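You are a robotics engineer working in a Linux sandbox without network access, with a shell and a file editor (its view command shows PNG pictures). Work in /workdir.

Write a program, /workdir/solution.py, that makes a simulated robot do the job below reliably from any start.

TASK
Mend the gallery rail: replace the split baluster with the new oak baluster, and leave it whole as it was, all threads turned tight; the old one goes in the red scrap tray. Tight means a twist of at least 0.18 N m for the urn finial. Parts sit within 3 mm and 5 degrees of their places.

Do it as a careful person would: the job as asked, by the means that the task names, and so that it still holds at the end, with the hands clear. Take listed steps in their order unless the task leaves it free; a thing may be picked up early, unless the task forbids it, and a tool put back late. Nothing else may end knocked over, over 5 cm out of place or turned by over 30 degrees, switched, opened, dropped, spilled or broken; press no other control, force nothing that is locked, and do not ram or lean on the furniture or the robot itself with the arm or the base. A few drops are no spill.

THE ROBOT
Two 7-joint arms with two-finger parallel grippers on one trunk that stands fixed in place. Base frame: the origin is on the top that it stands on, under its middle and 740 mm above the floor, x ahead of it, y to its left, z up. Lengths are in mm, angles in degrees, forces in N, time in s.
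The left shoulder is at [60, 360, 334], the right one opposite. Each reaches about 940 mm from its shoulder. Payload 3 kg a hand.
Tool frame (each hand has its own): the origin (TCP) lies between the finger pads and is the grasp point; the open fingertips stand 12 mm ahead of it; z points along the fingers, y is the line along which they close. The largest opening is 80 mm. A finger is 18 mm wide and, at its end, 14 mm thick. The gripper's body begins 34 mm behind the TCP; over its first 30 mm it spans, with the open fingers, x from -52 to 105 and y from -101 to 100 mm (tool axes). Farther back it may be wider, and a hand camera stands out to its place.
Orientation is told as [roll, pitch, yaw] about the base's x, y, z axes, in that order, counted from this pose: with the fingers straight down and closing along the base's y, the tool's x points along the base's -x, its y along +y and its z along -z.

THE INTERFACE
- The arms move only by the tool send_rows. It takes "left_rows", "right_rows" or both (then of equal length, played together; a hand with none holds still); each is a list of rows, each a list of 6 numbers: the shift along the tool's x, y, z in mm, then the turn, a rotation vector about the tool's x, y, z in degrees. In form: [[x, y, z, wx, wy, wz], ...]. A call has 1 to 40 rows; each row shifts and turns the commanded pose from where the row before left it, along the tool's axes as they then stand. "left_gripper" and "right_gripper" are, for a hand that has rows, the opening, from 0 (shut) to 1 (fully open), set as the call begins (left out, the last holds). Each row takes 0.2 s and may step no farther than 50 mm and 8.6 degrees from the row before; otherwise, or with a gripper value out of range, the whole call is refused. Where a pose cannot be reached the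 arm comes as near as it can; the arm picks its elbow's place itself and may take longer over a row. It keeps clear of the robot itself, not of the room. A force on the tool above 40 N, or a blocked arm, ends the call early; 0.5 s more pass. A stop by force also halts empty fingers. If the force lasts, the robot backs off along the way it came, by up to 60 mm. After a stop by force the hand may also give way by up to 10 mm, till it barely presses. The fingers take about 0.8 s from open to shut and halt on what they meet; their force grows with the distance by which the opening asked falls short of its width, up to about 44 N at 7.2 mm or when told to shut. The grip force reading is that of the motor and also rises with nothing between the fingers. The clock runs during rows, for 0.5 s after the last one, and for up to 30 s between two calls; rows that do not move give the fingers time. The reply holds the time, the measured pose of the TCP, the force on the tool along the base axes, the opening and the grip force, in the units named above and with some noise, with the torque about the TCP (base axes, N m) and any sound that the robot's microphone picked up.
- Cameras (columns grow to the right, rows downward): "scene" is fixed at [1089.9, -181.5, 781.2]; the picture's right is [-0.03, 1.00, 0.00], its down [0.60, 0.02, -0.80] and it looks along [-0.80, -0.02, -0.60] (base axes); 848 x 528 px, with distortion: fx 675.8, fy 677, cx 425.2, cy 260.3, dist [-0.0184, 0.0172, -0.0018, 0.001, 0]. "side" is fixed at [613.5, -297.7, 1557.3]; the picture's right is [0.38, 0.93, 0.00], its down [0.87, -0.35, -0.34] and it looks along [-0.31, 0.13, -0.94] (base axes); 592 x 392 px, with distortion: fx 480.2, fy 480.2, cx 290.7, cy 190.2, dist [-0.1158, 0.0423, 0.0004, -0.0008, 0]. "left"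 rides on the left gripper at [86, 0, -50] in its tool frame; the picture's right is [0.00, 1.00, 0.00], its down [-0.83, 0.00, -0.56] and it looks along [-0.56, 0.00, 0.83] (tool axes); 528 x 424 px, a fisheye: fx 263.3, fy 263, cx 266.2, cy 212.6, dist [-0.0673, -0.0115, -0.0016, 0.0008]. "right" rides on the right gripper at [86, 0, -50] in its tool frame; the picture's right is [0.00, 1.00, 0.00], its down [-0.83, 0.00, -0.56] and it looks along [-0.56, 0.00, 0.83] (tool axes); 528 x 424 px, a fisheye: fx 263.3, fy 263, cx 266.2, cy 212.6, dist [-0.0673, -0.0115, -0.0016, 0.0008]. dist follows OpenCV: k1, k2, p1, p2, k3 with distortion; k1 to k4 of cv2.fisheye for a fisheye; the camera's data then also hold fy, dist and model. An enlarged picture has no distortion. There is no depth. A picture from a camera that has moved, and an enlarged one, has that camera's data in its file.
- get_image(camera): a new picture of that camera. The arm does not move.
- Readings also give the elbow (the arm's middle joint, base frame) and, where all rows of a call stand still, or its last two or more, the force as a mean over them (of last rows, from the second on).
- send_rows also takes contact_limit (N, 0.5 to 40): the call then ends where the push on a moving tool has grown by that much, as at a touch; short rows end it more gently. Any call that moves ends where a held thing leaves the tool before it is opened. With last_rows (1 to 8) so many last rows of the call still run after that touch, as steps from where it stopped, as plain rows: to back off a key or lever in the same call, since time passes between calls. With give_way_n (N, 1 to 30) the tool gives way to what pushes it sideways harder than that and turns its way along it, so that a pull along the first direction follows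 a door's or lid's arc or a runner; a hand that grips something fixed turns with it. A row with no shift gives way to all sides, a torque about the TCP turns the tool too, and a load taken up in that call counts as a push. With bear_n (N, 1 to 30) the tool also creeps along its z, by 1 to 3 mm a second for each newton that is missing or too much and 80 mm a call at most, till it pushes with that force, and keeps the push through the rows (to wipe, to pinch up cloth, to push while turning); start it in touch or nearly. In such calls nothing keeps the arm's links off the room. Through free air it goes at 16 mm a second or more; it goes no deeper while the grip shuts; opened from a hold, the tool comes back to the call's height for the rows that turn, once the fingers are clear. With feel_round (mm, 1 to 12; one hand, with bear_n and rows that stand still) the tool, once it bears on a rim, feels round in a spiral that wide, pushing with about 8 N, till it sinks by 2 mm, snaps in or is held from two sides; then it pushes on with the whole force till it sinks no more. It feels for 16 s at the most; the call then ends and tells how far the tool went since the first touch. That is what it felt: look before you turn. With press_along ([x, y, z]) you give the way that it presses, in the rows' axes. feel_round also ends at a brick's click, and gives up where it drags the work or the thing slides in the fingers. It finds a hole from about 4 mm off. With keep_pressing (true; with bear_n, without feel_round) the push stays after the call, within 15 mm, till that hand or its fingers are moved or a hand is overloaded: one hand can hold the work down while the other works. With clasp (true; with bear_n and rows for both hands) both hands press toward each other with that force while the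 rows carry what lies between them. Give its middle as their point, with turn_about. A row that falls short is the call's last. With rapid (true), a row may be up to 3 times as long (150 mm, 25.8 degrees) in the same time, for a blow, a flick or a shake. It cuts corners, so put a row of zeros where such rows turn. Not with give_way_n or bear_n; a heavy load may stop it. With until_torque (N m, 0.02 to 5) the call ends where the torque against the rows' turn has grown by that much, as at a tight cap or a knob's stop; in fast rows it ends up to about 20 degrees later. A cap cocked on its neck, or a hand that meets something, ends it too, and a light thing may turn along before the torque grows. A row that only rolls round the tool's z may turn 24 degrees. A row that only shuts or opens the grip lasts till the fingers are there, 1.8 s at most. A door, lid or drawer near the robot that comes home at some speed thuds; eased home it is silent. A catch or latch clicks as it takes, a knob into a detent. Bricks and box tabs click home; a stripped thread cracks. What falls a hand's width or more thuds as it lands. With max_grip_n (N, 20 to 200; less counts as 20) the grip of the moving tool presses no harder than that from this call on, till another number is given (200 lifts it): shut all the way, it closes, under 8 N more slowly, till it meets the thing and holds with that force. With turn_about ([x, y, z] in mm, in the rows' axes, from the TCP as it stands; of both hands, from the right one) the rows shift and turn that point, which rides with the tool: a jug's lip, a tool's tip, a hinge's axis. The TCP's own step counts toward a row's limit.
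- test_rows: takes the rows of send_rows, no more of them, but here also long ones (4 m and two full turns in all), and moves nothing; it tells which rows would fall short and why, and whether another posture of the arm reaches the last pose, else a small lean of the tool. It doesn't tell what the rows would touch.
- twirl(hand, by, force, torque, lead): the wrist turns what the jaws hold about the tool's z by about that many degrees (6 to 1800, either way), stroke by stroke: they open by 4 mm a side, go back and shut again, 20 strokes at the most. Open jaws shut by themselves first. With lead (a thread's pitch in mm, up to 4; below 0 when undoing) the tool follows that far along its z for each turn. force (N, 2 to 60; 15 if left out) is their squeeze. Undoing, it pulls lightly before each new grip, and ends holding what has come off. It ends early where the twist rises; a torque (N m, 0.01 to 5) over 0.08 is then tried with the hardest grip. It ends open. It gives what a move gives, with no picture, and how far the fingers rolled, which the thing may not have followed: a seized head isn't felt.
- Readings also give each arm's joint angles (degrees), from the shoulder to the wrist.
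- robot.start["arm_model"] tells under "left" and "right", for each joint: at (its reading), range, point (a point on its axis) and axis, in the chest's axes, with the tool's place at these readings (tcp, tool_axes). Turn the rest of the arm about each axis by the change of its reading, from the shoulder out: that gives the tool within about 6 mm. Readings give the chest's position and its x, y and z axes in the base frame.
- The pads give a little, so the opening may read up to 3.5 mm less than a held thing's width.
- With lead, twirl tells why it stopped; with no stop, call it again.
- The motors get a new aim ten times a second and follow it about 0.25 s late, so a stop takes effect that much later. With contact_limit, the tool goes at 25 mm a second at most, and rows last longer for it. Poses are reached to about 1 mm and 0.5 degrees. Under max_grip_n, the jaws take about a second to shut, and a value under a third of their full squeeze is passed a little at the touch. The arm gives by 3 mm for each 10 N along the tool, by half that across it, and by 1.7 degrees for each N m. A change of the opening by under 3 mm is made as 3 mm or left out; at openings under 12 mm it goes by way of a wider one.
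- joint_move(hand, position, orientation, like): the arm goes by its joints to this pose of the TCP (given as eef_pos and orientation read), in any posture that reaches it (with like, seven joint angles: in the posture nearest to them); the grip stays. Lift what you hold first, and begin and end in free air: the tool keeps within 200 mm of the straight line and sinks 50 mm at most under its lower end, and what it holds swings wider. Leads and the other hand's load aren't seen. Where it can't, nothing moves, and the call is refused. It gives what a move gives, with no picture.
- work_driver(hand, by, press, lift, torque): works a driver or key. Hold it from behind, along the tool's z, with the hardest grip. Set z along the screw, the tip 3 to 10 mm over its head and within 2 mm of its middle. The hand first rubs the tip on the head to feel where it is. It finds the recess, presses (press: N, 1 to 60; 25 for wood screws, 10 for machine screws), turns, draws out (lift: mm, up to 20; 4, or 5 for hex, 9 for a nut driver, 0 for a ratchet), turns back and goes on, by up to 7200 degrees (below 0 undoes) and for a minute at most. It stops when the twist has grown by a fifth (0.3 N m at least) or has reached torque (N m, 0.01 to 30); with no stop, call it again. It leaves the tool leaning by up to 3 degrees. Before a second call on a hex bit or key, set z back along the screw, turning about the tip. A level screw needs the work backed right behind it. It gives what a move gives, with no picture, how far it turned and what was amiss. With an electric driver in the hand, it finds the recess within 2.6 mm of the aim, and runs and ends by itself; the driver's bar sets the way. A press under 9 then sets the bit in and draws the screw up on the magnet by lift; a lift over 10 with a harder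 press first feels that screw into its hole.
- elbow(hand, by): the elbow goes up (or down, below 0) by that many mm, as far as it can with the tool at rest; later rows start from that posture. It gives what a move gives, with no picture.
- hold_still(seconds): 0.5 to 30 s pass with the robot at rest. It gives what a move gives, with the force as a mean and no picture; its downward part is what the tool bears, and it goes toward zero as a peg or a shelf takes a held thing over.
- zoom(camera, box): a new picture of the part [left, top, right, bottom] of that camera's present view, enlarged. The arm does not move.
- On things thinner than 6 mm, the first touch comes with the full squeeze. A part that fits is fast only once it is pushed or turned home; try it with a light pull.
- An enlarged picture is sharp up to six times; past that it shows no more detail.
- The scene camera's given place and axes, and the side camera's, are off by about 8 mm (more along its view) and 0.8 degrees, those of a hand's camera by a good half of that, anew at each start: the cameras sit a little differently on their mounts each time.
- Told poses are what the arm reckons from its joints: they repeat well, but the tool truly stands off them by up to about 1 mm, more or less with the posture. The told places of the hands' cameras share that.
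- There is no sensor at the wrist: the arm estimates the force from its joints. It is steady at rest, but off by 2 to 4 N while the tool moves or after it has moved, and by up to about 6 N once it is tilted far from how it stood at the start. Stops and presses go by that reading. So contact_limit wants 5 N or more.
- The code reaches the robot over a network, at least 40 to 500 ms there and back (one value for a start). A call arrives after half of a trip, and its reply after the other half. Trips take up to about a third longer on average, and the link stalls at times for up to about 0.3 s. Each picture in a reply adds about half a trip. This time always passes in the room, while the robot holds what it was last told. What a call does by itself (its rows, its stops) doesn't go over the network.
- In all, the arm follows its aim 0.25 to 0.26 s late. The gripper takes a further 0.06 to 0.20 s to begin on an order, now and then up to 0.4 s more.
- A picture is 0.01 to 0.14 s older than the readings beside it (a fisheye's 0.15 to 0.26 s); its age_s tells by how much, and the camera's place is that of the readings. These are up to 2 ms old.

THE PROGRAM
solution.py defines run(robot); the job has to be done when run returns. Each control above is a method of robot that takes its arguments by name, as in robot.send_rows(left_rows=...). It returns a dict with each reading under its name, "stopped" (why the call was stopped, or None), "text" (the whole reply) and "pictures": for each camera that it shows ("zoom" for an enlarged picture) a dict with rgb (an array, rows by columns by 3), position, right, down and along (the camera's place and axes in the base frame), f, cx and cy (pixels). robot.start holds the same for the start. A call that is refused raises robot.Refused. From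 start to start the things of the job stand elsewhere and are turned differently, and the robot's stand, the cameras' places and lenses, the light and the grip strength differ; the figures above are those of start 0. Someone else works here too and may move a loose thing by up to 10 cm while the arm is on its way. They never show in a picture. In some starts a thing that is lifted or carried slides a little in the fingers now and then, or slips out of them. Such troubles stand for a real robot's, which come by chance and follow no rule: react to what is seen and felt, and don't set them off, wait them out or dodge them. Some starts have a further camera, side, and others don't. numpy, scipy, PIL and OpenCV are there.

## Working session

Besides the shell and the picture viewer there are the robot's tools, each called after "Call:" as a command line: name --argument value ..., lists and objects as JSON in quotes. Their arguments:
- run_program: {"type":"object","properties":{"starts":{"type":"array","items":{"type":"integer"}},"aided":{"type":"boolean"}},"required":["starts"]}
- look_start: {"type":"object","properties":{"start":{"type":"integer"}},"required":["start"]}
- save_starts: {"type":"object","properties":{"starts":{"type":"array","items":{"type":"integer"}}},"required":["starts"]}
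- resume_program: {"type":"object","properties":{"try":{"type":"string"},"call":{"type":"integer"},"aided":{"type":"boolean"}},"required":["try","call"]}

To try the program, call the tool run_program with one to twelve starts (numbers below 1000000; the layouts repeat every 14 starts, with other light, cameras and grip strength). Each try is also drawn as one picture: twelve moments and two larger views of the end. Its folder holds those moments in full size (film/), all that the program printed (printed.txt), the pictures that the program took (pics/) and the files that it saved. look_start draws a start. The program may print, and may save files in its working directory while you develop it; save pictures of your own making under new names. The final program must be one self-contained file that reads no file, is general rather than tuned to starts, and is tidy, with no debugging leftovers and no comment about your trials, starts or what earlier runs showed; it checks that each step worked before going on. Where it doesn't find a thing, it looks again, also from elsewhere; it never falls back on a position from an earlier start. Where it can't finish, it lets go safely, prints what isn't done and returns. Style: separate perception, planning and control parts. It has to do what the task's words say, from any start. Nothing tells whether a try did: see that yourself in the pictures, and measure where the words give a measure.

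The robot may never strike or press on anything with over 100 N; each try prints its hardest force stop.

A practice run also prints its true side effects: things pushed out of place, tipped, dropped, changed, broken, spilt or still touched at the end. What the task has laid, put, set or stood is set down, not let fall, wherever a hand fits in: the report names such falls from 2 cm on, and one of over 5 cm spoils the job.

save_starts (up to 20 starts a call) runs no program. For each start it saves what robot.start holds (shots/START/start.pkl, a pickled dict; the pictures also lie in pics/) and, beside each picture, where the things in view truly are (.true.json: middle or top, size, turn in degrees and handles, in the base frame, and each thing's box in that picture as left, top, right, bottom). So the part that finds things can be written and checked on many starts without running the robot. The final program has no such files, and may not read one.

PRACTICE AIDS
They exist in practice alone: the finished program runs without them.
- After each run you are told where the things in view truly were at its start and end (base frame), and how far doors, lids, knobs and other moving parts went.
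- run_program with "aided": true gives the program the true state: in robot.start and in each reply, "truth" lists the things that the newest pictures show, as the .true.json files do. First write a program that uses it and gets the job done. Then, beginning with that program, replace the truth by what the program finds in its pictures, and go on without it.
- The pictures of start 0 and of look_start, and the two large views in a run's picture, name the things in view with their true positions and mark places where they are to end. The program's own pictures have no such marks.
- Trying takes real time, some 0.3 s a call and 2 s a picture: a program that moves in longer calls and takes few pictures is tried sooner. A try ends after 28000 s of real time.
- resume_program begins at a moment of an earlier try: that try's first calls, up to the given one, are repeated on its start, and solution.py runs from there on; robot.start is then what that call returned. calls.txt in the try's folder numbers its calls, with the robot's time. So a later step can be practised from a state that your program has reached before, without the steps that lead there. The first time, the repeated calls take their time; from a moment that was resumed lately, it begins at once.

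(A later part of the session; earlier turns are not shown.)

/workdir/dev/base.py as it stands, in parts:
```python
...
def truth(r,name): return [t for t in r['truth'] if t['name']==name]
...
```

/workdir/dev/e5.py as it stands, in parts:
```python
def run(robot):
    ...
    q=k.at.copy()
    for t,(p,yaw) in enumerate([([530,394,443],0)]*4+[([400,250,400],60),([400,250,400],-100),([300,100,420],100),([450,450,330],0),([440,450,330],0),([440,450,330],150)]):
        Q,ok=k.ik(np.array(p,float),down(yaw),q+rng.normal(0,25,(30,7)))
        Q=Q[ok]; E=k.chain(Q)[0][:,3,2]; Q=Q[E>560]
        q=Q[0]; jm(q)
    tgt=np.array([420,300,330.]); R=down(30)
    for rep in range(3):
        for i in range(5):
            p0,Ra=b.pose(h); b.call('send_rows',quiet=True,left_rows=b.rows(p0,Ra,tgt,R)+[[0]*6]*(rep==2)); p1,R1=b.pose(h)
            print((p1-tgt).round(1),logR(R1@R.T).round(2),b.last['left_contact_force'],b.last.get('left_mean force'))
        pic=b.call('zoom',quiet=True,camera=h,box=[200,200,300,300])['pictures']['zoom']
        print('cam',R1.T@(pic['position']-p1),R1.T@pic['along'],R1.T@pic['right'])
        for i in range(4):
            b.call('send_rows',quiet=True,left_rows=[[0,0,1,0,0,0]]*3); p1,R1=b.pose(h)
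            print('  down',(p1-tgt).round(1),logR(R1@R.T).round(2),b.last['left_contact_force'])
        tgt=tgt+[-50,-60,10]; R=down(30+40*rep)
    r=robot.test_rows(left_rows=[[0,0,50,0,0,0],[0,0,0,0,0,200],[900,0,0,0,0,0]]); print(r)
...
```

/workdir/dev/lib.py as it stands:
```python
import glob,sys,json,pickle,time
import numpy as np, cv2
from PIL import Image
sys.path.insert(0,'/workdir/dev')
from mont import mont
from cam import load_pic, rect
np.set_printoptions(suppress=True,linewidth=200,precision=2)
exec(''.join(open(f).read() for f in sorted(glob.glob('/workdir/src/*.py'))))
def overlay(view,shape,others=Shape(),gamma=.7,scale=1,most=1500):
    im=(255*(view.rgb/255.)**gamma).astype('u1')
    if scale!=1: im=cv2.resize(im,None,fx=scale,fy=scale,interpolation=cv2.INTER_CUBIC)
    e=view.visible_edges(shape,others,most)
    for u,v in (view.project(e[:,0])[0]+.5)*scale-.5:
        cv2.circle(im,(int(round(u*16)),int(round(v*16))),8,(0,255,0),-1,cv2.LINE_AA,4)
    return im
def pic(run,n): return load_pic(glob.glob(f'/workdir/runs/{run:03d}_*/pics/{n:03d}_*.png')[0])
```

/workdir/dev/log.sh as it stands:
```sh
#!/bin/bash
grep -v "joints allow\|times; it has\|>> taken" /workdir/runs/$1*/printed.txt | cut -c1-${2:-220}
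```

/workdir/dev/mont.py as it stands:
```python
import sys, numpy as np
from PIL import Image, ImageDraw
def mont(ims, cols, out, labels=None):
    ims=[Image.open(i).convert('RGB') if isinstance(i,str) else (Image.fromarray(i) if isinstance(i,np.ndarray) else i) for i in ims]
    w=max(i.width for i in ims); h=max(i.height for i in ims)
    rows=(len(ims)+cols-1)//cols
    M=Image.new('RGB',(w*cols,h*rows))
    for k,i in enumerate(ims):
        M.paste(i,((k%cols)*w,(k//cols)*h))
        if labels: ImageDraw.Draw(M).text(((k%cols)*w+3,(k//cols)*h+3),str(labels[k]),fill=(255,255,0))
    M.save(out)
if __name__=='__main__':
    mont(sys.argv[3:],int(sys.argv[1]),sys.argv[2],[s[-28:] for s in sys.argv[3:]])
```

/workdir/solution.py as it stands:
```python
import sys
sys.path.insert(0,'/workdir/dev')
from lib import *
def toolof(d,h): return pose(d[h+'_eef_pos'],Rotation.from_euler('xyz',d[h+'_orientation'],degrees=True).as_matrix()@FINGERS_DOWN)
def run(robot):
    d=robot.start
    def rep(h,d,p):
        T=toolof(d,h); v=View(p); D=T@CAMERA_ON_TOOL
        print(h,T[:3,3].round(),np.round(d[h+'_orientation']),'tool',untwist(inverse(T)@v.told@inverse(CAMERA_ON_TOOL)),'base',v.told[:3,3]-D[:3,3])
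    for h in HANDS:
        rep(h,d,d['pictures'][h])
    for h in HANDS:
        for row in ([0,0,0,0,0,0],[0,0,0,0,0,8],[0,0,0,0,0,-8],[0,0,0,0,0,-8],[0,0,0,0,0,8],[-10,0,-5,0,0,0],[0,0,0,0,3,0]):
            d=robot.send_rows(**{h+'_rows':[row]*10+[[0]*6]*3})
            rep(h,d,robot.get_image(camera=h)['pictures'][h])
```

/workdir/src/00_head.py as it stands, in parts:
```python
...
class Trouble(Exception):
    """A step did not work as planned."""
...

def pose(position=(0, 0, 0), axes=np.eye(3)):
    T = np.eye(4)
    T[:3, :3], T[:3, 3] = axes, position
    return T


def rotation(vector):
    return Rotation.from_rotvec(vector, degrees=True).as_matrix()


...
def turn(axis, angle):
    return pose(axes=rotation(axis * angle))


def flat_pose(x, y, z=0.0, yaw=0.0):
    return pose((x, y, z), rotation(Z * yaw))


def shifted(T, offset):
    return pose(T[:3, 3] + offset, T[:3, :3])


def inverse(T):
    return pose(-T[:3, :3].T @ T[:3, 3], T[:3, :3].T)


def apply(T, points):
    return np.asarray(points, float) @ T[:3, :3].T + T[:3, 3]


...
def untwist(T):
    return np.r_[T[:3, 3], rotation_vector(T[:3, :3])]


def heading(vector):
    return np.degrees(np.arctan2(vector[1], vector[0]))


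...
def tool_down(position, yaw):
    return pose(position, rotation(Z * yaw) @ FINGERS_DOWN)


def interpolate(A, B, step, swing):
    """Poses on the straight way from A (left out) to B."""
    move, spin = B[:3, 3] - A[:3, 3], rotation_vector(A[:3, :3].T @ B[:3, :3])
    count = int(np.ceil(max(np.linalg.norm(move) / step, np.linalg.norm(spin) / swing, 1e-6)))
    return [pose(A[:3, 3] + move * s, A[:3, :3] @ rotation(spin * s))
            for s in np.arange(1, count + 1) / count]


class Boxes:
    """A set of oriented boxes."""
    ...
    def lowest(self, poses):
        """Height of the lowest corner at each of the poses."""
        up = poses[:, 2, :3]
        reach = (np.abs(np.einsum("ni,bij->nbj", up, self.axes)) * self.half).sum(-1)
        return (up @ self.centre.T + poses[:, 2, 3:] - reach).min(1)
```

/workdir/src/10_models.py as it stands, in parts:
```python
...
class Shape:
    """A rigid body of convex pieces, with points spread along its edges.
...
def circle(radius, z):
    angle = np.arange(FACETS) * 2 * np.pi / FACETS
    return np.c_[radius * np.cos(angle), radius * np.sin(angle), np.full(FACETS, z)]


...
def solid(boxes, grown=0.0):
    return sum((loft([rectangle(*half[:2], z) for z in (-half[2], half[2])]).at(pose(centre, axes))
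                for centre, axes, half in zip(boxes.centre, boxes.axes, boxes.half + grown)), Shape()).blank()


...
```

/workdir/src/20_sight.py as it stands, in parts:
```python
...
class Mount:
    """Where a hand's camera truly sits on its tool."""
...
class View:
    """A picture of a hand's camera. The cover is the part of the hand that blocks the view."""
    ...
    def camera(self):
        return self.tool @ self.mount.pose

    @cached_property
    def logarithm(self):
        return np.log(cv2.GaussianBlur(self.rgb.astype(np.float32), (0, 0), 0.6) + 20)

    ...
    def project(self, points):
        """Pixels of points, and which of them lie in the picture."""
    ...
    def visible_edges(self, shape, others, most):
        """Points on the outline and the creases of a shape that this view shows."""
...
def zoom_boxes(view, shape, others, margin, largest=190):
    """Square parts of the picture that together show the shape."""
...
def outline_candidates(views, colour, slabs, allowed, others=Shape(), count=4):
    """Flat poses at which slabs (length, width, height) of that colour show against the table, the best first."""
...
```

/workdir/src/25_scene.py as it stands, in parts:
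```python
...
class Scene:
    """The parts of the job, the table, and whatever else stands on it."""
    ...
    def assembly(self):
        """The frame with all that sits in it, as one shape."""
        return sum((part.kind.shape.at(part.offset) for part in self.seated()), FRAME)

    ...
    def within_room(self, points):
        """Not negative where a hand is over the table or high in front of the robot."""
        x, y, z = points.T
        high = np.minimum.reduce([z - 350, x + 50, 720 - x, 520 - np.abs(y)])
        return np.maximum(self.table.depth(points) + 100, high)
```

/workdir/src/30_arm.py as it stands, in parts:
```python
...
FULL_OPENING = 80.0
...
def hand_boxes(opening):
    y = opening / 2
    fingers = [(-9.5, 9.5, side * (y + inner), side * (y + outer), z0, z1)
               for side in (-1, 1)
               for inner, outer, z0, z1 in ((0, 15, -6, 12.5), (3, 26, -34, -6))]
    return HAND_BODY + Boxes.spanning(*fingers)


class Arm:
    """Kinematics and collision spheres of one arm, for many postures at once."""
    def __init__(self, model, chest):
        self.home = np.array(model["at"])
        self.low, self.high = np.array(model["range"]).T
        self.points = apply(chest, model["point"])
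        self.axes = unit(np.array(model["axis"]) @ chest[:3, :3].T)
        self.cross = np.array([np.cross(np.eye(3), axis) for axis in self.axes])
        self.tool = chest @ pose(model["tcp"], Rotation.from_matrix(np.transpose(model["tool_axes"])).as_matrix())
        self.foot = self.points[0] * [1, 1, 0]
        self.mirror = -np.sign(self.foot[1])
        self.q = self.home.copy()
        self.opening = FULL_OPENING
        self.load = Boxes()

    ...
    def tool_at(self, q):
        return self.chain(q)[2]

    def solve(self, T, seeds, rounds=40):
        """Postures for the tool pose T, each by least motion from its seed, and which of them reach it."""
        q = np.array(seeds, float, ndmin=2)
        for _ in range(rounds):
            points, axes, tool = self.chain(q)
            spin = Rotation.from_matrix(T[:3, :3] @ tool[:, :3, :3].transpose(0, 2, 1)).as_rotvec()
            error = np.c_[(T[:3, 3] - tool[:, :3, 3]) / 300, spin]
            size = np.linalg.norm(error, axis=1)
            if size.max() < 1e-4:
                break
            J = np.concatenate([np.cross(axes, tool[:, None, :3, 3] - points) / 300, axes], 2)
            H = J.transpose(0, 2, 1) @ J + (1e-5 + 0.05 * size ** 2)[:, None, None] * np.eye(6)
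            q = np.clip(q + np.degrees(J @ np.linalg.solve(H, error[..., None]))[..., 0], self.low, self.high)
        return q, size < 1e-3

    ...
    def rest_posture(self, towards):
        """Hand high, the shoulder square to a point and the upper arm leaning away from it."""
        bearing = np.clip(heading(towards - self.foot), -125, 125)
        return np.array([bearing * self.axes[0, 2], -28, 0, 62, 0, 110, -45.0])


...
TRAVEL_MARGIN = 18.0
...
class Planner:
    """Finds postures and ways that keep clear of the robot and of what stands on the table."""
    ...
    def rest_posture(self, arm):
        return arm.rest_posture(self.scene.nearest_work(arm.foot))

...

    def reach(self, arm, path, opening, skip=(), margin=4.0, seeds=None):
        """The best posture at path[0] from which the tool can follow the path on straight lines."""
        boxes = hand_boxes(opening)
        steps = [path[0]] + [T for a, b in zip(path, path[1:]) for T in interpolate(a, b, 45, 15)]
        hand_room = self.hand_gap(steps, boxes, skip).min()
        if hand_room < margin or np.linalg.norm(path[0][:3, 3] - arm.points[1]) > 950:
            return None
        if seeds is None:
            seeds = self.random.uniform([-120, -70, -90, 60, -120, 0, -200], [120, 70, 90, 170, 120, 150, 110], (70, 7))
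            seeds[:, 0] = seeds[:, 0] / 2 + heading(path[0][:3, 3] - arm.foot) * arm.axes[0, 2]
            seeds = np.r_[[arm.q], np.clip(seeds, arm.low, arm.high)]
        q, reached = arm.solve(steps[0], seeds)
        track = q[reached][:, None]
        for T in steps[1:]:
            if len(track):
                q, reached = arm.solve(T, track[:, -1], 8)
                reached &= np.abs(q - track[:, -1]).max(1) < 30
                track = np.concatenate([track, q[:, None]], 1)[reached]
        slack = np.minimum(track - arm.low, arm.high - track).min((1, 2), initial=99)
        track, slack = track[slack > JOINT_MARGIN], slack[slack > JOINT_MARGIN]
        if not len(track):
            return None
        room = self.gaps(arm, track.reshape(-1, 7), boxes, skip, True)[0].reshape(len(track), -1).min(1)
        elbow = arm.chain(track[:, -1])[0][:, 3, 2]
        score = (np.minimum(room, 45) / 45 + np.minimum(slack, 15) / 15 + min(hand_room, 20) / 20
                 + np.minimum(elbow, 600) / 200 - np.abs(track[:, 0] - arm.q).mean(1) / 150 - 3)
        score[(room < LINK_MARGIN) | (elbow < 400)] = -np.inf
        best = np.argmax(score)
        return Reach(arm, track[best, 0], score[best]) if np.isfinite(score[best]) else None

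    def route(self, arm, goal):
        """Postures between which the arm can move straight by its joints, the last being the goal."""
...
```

```bash
cd /workdir && cat > src/40_control.py <<'E'


# =============================================================================
# Control
# =============================================================================

STILL = [0.0] * 6


class Link:
    """Passes calls to the robot and keeps its newest readings."""

    def __init__(self, robot):
        self.robot = robot
        self.readings = dict(robot.start)
        self.hands = {name: Hand(self, name) for name in HANDS}

    def call(self, control, **arguments):
        try:
            reply = getattr(self.robot, control)(**arguments)
        except self.robot.Refused as refusal:
            raise Trouble(f"{control} was refused: {refusal}")
        self.readings.update(reply)
        for hand in self.hands.values():
            hand.arm.q, hand.arm.opening = hand.read("joint angles"), hand.width
        return reply


class Hand:
    """One arm with its gripper and camera. Its poses are reckoned as its camera's are."""

    def __init__(self, link, name):
        self.link, self.name = link, name
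        start = link.readings
        self.mount, self.calibrated = Mount(), False
        self.first_view = View(start["pictures"][name], self.mount)
        self.offset = self.first_view.tool[:3, 3] - self.read("eef_pos")
        self.arm = Arm(start["arm_model"][name], pose(start["chest position"] + self.offset, np.transpose(start["chest axes"])))
        self.aim = self.pose
        self.held = None

    def read(self, what):
        return np.array(self.link.readings[f"{self.name}_{what}"], float)

    @property
    def pose(self):
        axes = Rotation.from_euler("xyz", self.read("orientation"), degrees=True).as_matrix()
        return pose(self.read("eef_pos") + self.offset, axes @ FINGERS_DOWN)

    @property
    def width(self):
        return float(self.read("gripper_width"))

    def error(self):
        """From where the tool is to where it should be, in its own axes."""
        return untwist(inverse(self.pose) @ self.aim)

    def send(self, rows, **options):
        """Plays rows. Tells whether they ended early at the touch or the torque that was asked for."""
        rows = np.round(rows, 4).tolist()
        for first in range(0, len(rows), 40):
            stopped = self.link.call("send_rows", **{f"{self.name}_rows": rows[first:first + 40]}, **options)["stopped"]
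            if stopped:
                self.aim = self.pose
                if "as much as was asked" not in stopped:
                    raise Trouble(f"the {self.name} hand was stopped: {stopped}")
                return True
        return False

    def line(self, target, step=25.0, swing=6.0, trim=0.0, **options):
        """Goes straight to a pose, taking out that share of the present error. Tells whether a touch ended it."""
        way = [self.aim] + interpolate(self.aim, target, step, swing)
        rows = [untwist(inverse(a) @ b) for a, b in zip(way, way[1:])]
        rows[0] += trim * self.error()
        if self.send(rows, **options):
            return True
        self.aim = target
        error = self.error()
        if np.linalg.norm(error[:3]) > 12 or np.linalg.norm(error[3:]) > 5:
            self.aim = self.pose
            raise Trouble(f"the {self.name} arm fell short")
        return False

    def settle(self, shift=0.3, angle=0.15, tries=6):
        """Takes out what the joints' friction has left of the error across the fingers."""
        for _ in range(tries):
            error = self.error()
            if np.abs(error[:2]).max() < shift and abs(error[2]) < 2 * shift and np.abs(error[3:]).max() < angle:
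                break
            self.send([0.55 * error])

    def follow(self, postures):
        """Moves by the joints through postures, in steps short enough to keep to the planned way."""
        for goal in postures:
            ends = self.arm.tool_at([self.arm.q, goal])[:, :3, 3]
            count = int(max(np.abs(goal - self.arm.q)[:6].max() / 45, abs(goal - self.arm.q)[6] / 90,
                            np.linalg.norm(ends[1] - ends[0]) / 200)) + 1
            for q in np.linspace(self.arm.q, goal, count + 1)[1:]:
                T = self.arm.tool_at(q)[0]
                angles = Rotation.from_matrix(T[:3, :3] @ FINGERS_DOWN).as_euler("xyz", degrees=True)
                stopped = self.link.call("joint_move", hand=self.name, position=(T[:3, 3] - self.offset).tolist(),
                                         orientation=angles.tolist(), like=q.tolist())["stopped"]
                self.aim = self.pose if stopped else T
                if stopped:
                    raise Trouble(f"the {self.name} arm was stopped: {stopped}")

    def open(self, width):
        if abs(width - self.width) > 2:
            self.send([STILL], **{f"{self.name}_gripper": min(width / FULL_OPENING, 1.0)})

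    def close(self, force=200):
        self.send([STILL, STILL], max_grip_n=force, **{f"{self.name}_gripper": 0.0})

    def cover(self):
        boxes = hand_boxes(self.width)
        return solid(Boxes(*(a[[0, -4, -3, -2, -1]] for a in (boxes.centre, boxes.axes, boxes.half))), 0.8)

    def look(self):
        picture = self.link.call("get_image", camera=self.name)["pictures"][self.name]
        return View(picture, self.mount, self.cover())

    def close_ups(self, shape, others, margin):
        """Enlarged pictures of where the shape is expected."""
        expected = copy(self.first_view)
        expected.tool, expected.cover = self.pose, self.cover()
        return [View(self.link.call("zoom", camera=self.name, box=box)["pictures"]["zoom"], self.mount, expected.cover)
                for box in zoom_boxes(expected, shape, others, margin)]
E
cat > src/35_plan.py <<'E'


# =============================================================================
# Planning: views, grasps and places to park
# =============================================================================

def viewing_pose(target, bearing, distance, lean=0.0):
    """A tool pose whose camera looks down at the target along a bearing, leaning further from the vertical by lean."""
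    T = tool_down((0, 0, 0), bearing) @ turn(Y, -lean)
    sight = rotation(Y * -25) @ Z
    return shifted(T, target - apply(T, CAMERA_ON_TOOL[:3, 3] + sight * distance))


def backed(T, distance):
    return T @ pose(-Z * distance)


def raised(T, height):
    return shifted(T, Z * height)


def baluster_grasp(tilt):
    """On the top block, the fingers leaning by tilt from the axis and the camera facing the foot."""
    return backed(pose((0, 0, 123), rotation(Y * tilt)) @ turn(X, 180), 8)


# grasps: tool poses in the part's axes; turns: the part's symmetries about its z; width: what the fingers hold;
# opening: of the fingers on the way; lift: how far it is raised; look: where the tool stands to see it, from the grasp
Handling = namedtuple("Handling", "grasps turns width opening lift look")
RAIL_LOOK = pose((70, 0, -150))
E
python3 - <<'E'
import re
s=open('/workdir/src/30_arm.py').read()
s=s.replace('def reach(self, arm, path, opening, skip=(), margin=4.0, seeds=None):','def reach(self, arm, path, opening, skip=(), margin=4.0, near=None):')
s=s.replace('''        if hand_room < margin or np.linalg.norm(path[0][:3, 3] - arm.points[1]) > 950:
            return None
        if seeds is None:
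            seeds = self.random.uniform([-120, -70, -90, 60, -120, 0, -200], [120, 70, 90, 170, 120, 150, 110], (70, 7))
            seeds[:, 0] = seeds[:, 0] / 2 + heading(path[0][:3, 3] - arm.foot) * arm.axes[0, 2]
            seeds = np.r_[[arm.q], np.clip(seeds, arm.low, arm.high)]
        q, reached = arm.solve(steps[0], seeds)
''','''        if hand_room < margin or boxes.lowest(np.array(steps)).min() < 0.5 or not arm.may_reach(path):
            return None
        near = arm.q if near is None else near
        seeds = self.random.uniform([-60, -70, -90, 60, -120, 0, -200], [60, 70, 90, 170, 120, 150, 110], (60, 7))
        seeds[:, 0] += heading(path[0][:3, 3] - arm.foot) * arm.axes[0, 2]
        q, reached = arm.solve(steps[0], np.r_[[near], np.clip(seeds, arm.low, arm.high)], 25)
''')
s=s.replace('np.abs(track[:, 0] - arm.q).mean(1)','np.abs(track[:, 0] - near).mean(1)')
s=s.replace('''    def solve(self, T, seeds''','''    def may_reach(self, poses):
        """A quick test by the distance from the shoulder to the point above the hand."""
        span = np.linalg.norm([apply(T, -Z * 207) - self.points[1] for T in poses], axis=1)
        return span.min() > 170 and span.max() < 800

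    def solve(self, T, seeds''')
open('/workdir/src/30_arm.py','w').write(s)
E
cat > src/50_job.py <<'E'


# =============================================================================
# The job
# =============================================================================

class Job:

    def __init__(self, robot):
        self.link = Link(robot)
        self.hands = self.link.hands
        self.scene = Scene()
        self.planner = Planner({name: hand.arm for name, hand in self.hands.items()}, self.scene)
        self.views = []

    # ---- moving about

    def other(self, hand):
        return next(h for h in self.hands.values() if h is not hand)

    def travel(self, hand, q):
        hand.follow(self.planner.route(hand.arm, q))

    def rest(self, hand):
        q = self.planner.rest_posture(hand.arm)
        if np.abs(q - hand.arm.q).max() > 8:
            self.travel(hand, q)

    def visit(self, hand, poses):
        """Goes to the first of these poses that it can reach; tells whether there was one."""
        for T in poses:
            reach = self.planner.reach(hand.arm, [T], hand.width, margin=TRAVEL_MARGIN)
            if reach:
                self.travel(hand, reach.q)
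                hand.send([STILL])
                return True
        return False

    # ---- getting to know the scene

    def survey(self, hand, places):
        for x, y in places:
            target = np.array([x, y, 0.0])
            towards = heading(target - hand.arm.foot)
            poses = [viewing_pose(target, towards + extra, 540) for extra in (180, 135, -135, 90, -90, 0)]
            if self.visit(hand, poses):
                self.views.append(hand.look())

    def find_gallery(self):
        scene = self.scene
        scene.table.map(self.views)
        slabs = [(394, 48, 176), (400, 62, 20)]
        best = None
        for guess in outline_candidates(self.views, "wood", slabs, scene.table.inside > 0):
            fits = [fit_pose([view], scene.assembly(), guess, (8, 8, 4, 0.6, 0.6, 3)) for view in self.views]
            fit = max(fits, key=lambda f: f.match * min(f.count, 300))
            if fit.match > 0.45 and (best is None or fit.match * min(fit.count, 300) > best.match * min(best.count, 300)):
                best = fit
        if best is None:
            raise Trouble("the gallery is not in sight")
        scene.frame.put(flat_pose(*best.pose[:2, 3], 0, heading(best.pose[:3, 0])))

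    def calibrate(self, hand):
        """Measures where the camera sits on the tool, by looking at the gallery from several sides."""
        scene, sightings = self.scene, []
        shape = scene.assembly()
        target, yaw = apply(scene.frame.pose, Z * 110), heading(scene.frame.pose[:3, 0])
        for bearing, lean in ((90, 15), (45, 0), (0, 0), (315, 0), (270, 15), (225, 0), (180, 0), (135, 0))[::1]:
            if not self.visit(hand, [viewing_pose(target, yaw + bearing, far, lean) for far in (330, 390)]):
                continue
            view = hand.look()
            self.views.append(view)
            rough = fit_pose([view], shape, scene.frame.pose, (7, 7, 5, 0.6, 0.6, 1.5))
            views = hand.close_ups(shape.at(rough.pose), Shape(), 3)
            fit = fit_pose(views, shape, rough.pose, (2, 2, 2, 0.6, 0.6, 0.6))
            if fit.match > 0.45:
                sightings.append((views[0].tool, hand.mount.pose, fit))
        if len(sightings) < 3:
            raise Trouble("the gallery could not be measured")
        hand.mount.pose, frame, misfit = solve_mount(sightings)
        scene.frame.put(frame)
        hand.calibrated = True
E
cat > dev/wrap.py <<'E'


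# ---------------- dev wrapper ----------------
import time as _time, pickle as _pickle, os as _os, sys as _sys
np.set_printoptions(suppress=True,linewidth=220,precision=2)
_T0=_time.time()
_LOG=open('log.txt','w',buffering=1)
def log(*a): print(*a,file=_LOG)
class Spy:
    def __init__(s,r,n=0): s.r=r; s.start=r.start; s.Refused=r.Refused; s.n=n; s.truth={}; s.last=r.start
    def __getattr__(s,name):
        f=getattr(s.r,name)
        def g(**kw):
            t=_time.time(); s.n+=1
            try: r=f(**kw)
            except s.Refused as e: log(f'#{s.n}',name,'REFUSED',e,kw); raise
            h=kw.get('hand') or kw.get('camera') or ('left' if 'left_rows' in kw else 'right')
            k={a.replace(h+'_',''):(b if 'rows' not in a else f'{len(b)}:{np.sum(b,0).round(1).tolist()}') for a,b in kw.items() if a not in('hand','camera','position','orientation','like')}
            o=f"#{s.n} {_time.time()-_T0:.0f}s {name} {h[0]} {' '.join(f'{a}={b}' for a,b in k.items())}"
            if h+'_eef_pos' in r:
                s.last=r
                o+=f" t={r['time_s']} p={r[h+'_eef_pos']} o={r[h+'_orientation']} F={r[h+'_contact_force']} M={r[h+'_moment']} w={r[h+'_gripper_width']}/{r[h+'_grip_force']}".replace(', ',',')
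                if 'like' in kw: o+=f" q={np.round(r[h+'_joint angles']).astype(int).tolist()} dq={np.abs(np.array(r[h+'_joint angles'])-kw['like']).max():.0f}".replace(', ',',')
                extra=[l for l in r['text'].split('\n') if not l.startswith(('left_','right_','time_s','chest')) and 'joints allow' not in l]
                if extra: o+='\n     >> '+' | '.join(extra)
            log(o)
            if 'truth' in r and name in('get_image','zoom'):
                new=[f"{t['name'][:9]}{[int(v) for v in t['centre']]}/{t['yaw']:.0f}/{t['tilt']:.0f}".replace(' ','') for t in r['truth'] if 'centre' in t]
                ch=[x for x in new if x not in s.truth]
                for x in new: s.truth[x]=1
                if ch: log('     TRUTH',' '.join(ch))
            return r
        return g
_fit_pose=fit_pose
_FITS=[0]
def overlay(view,shape,others=Shape()):
    im=(255*(view.rgb/255.)**.7).astype('u1')
    e=view.visible_edges(shape,others,600)
    for u,v in view.project(e[:,0])[0]: cv2.circle(im,(int(round(u*16)),int(round(v*16))),8,(0,255,0),-1,cv2.LINE_AA,4)
    return cv2.copyMakeBorder(im,0,max(0,528-im.shape[0]),0,0,cv2.BORDER_CONSTANT)[:528]
def fit_pose(views,shape,guess,spread,others=Shape(),pivot=None):
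    f=_fit_pose(views,shape,guess,spread,others,pivot); _FITS[0]+=1
    pv=guess if pivot is None else pivot
    log(f"   fit{_FITS[0]} {_sys._getframe(1).f_code.co_name} d={untwist(inverse(pv)@f.pose@inverse(guess)@pv)} at={f.pose[:3,3]} yaw={heading(f.pose[:3,0]):.2f} m={f.match:.2f} n={f.count} sd={np.sqrt(np.diag(np.linalg.inv(f.information+np.diag(np.array(spread,float)**-2))))}")
    if views: cv2.imwrite(f'fit{_FITS[0]:03d}.jpg',np.hstack([overlay(v,shape.at(f.pose),others) for v in views[:4]])[...,::-1])
    return f
_solve_mount=solve_mount
def solve_mount(s):
    r=_solve_mount(s); log('   MOUNT',untwist(inverse(CAMERA_ON_TOOL)@r[0]),'frame',untwist(r[1]),'misfit',r[2]); return r
_Trouble_init=Trouble.__init__
def _ti(s,*a): _Trouble_init(s,*a); log('   TROUBLE',*a)
Trouble.__init__=_ti
def save(job,name):
    spy=job.link.robot; job.link.robot=None
    for v in job.views+[h.first_view for h in job.hands.values()]: v.__dict__.pop('logarithm',None); v.__dict__.pop('colours',None)
    class P(_pickle.Pickler):
        def persistent_id(s,o):
            if isinstance(o,type) and globals().get(o.__name__) is o and o.__name__ not in('Rotation',): return o.__name__
            if isinstance(o,Kind): return next(k for k,v in globals().items() if v is o and k.endswith('_KIND'))
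    with open(f'state_{spy.n:04d}_{name}.pkl','wb') as f: P(f).dump(job)
    job.link.robot=spy; log('=== SAVED',spy.n,name)
def load(robot,pattern):
    import glob
    path=glob.glob(pattern)[0]
    class U(_pickle.Unpickler):
        def persistent_load(s,k): return globals()[k]
    job=U(open(path,'rb')).load(); job.link.robot=Spy(robot,int(_os.path.basename(path).split('_')[1]))
    return job
E
cat > dev/build.sh <<'E'
#!/bin/bash
# build.sh            -> final file ; build.sh dev/x.py -> dev build with wrapper and experiment
cd /workdir
if [ -z "$1" ]; then cat src/*.py > solution.py; else cat src/*.py dev/wrap.py "$1" > solution.py; fi
python3 -c "import ast;ast.parse(open('/workdir/solution.py').read())" && wc -l solution.py
E
chmod +x dev/build.sh
cat > dev/x1.py <<'E'
def run(robot):
    job=Job(Spy(robot)); L,R=job.hands['left'],job.hands['right']
    job.rest(R)
    job.survey(L,[(400,250),(300,-50),(100,-150),(-50,150)])
    job.find_gallery()
    job.rest(R)
    job.calibrate(L)
    job.scene.table.map(job.views)
    job.rest(L)
    job.calibrate(R)
    save(job,'cal')
E
dev/build.sh dev/x1.py
cat > dev/fake.py <<'E'
from lib import *
def toolof(d,h): return pose(d[h+'_eef_pos'],Rotation.from_euler('xyz',d[h+'_orientation'],degrees=True).as_matrix()@FINGERS_DOWN)
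class Fake:
    class Refused(Exception): pass
    def __init__(s,n): s.start=pickle.load(open(f'/workdir/shots/{n}/start.pkl','rb'))
E
cd dev; cat > t7.py <<'E'
from fake import *
for n in (0,3,7):
    job=Job(Fake(n)); L,R=job.hands['left'],job.hands['right']; P=job.planner
    job.scene.table.inside[:]=-1000
    t=time.time(); q=P.rest_posture(R.arm); print(q,R.arm.tool_at(q)[0][:3,3],R.arm.tool_at(q)[0][:3,2],R.arm.low,R.arm.high,L.arm.low,L.arm.high); w=P.route(R.arm,q); print(len(w),time.time()-t); R.arm.q=q
    for x,y in [(400,250),(300,-50),(100,-150),(-50,150)]:
        target=np.array([x,y,0.]); tw=heading(target-L.arm.foot)
        for e in (180,135,-135,90,-90,0):
            T=viewing_pose(target,tw+e,540); t=time.time(); r=P.reach(L.arm,[T],80,margin=18)
            if r:
                t1=time.time(); w=P.route(L.arm,r.q); L.arm.q=r.q
                print(x,y,e,T[:3,3],r.q.round(),round(r.score,2),len(w),round(t1-t,2),round(time.time()-t1,2)); break
E
python3 t7.py
```

```text
1256 solution.py
[ 62.4 -28.    0.   62.    0.  110.  -45. ] [ 183.84 -126.62  902.18] [ 0.27  0.52 -0.81] [-164.  -99. -164.    6. -164.  -33. -209.] [164.  99. 164. 174. 164. 179. 119.] [-164.  -99. -164.    6. -164.  -33. -209.] [164.  99. 164. 174. 164. 179. 119.]
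1 0.012664318084716797
400 250 180 [535.27 206.11 439.41] [  25.  -11.   -6.  115.   -1.   76. -179.] 2.76 1 0.03 0.03
300 -50 180 [ 371.79 -172.76  439.41] [  52.   10.    8.   90.   -2.   80. -179.] 2.91 1 0.03 0.01
100 -150 180 [ 111.1  -291.78  439.41] [  75.   18.   13.   79.   -4.   83. -178.] 2.47 1 0.03 0.01
-50 150 90 [-176.    215.94  439.41] [116. -57.  21. 146.  18.  90. 100.] 2.37 4 0.02 1.04
[ 62.21 -28.     0.    62.     0.   110.   -45.  ] [ 182.44 -128.14  902.39] [ 0.27  0.52 -0.81] [-164.  -99. -164.    6. -164.  -33. -209.] [164.  99. 164. 174. 164. 179. 119.] [-164.  -99. -164.    6. -164.  -33. -209.] [164.  99. 164. 174. 164. 179. 119.]
1 0.006929159164428711
400 250 180 [535.33 206.3  439.41] [  25.  -11.   -6.  115.   -1.   76. -179.] 2.76 1 0.02 0.02
300 -50 180 [ 371.87 -172.72  439.41] [  52.   10.    8.   90.   -2.   80. -179.] 2.91 1 0.02 0.0
100 -150 180 [ 111.12 -291.78  439.41] [  75.   18.   13.   79.   -4.   83. -178.] 2.53 1 0.02 0.0
-50 150 90 [-175.95  216.05  439.41] [116. -57.  21. 146.  18.  90. 100.] 2.37 4 0.02 0.83
[ 62.41 -28.     0.    62.     0.   110.   -45.  ] [ 183.59 -127.04  902.76] [ 0.27  0.52 -0.81] [-164.  -99. -164.    6. -164.  -33. -209.] [164.  99. 164. 174. 164. 179. 119.] [-164.  -99. -164.    6. -164.  -33. -209.] [164.  99. 164. 174. 164. 179. 119.]
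1 0.009063243865966797
400 250 180 [535.31 206.23 439.41] [  20.  -11.   -2.  115.   -0.   76. -180.] 2.8 1 0.02 0.02
300 -50 180 [ 371.84 -172.74  439.41] [  60.   10.   -0.   90.    0.   80. -180.] 2.91 1 0.02 0.01
100 -150 180 [ 111.11 -291.78  439.41] [  85.   18.    1.   79.   -0.   83. -180.] 2.48 1 0.02 0.01
-50 150 90 [-175.96  216.01  439.41] [116. -57.  21. 146.  18.  90. 100.] 2.37 2 0.02 0.87
```

```bash
cd /workdir && python3 - <<'E'
s=open('/workdir/src/30_arm.py').read()
s=s.replace('''        if hand_room < margin or boxes.lowest(np.array(steps)).min() < 0.5 or not arm.may_reach(path):
            return None
''','''        if (hand_room < margin or boxes.lowest(steps).min() < 0.5 or not arm.may_reach(path)
                or self.scene.within_room(steps[:, :3, 3]).min() < 0):
            return None
''')
s=s.replace("steps = [path[0]] + [T for a, b in zip(path, path[1:]) for T in interpolate(a, b, 45, 15)]","steps = np.array([path[0]] + [T for a, b in zip(path, path[1:]) for T in interpolate(a, b, 45, 15)])")
open('/workdir/src/30_arm.py','w').write(s)
s=open('/workdir/src/25_scene.py').read()
s=s.replace("z - 350, x + 50, 720 - x","z - 350, x, 720 - x")
open('/workdir/src/25_scene.py','w').write(s)
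E
wc -l src/*; dev/build.sh dev/x1.py
```

```text
  149 src/00_head.py
  170 src/10_models.py
  276 src/20_sight.py
   93 src/25_scene.py
  251 src/30_arm.py
   30 src/35_plan.py
  127 src/40_control.py
   82 src/50_job.py
 1178 total
1257 solution.py
```

Call:
run_program --starts '[9]' --aided true

```text
start 9: the program ran to its end; ended at 137 s after 125 calls; force stops 0; side effects: none; picture: runs/010_start9/film.png
truly, at the start (base frame, mm): gallery base rail middle [121.0, -100.0, 95.0], turned 45.0 degrees; oak baluster middle [42.0, -179.0, 90.0], turned 45.0 degrees; oak baluster middle [81.0, -139.0, 90.0], turned 45.0 degrees; oak baluster middle [121.0, -100.0, 90.0], turned 45.0 degrees; oak baluster middle [383.0, -63.0, 11.0], turned 42.0 degrees; oak baluster middle [200.0, -21.0, 90.0], turned 45.0 degrees; mortised sub rail middle [121.0, -100.0, 157.0], turned 45.0 degrees; molded top rail middle [121.0, -100.0, 173.0], turned 45.0 degrees; urn finial middle [2.0, -219.0, 209.0], turned 45.0 degrees; urn finial middle [240.0, 19.0, 209.0], turned 45.0 degrees; split baluster middle [161.0, -60.0, 90.0], turned 45.0 degrees; red scrap tray top [417.0, 106.0, 4.0], turned 45.0 degrees; red scrap tray middle [417.0, 106.0, 15.0], turned 45.0 degrees
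truly, at the end (base frame, mm): gallery base rail middle [121.0, -100.0, 95.0], turned 45.0 degrees; oak baluster middle [42.0, -179.0, 90.0], turned 45.0 degrees; oak baluster middle [81.0, -139.0, 90.0], turned 45.0 degrees; oak baluster middle [121.0, -100.0, 90.0], turned 45.0 degrees; oak baluster middle [383.0, -63.0, 11.0], turned 42.0 degrees; oak baluster middle [200.0, -21.0, 90.0], turned 45.0 degrees; mortised sub rail middle [121.0, -100.0, 157.0], turned 45.0 degrees; molded top rail middle [121.0, -100.0, 173.0], turned 45.0 degrees; urn finial middle [2.0, -219.0, 209.0], turned 45.0 degrees; urn finial middle [240.0, 19.0, 209.0], turned 45.0 degrees; split baluster middle [161.0, -60.0, 90.0], turned 45.0 degrees; red scrap tray top [417.0, 106.0, 4.0], turned 45.0 degrees
```

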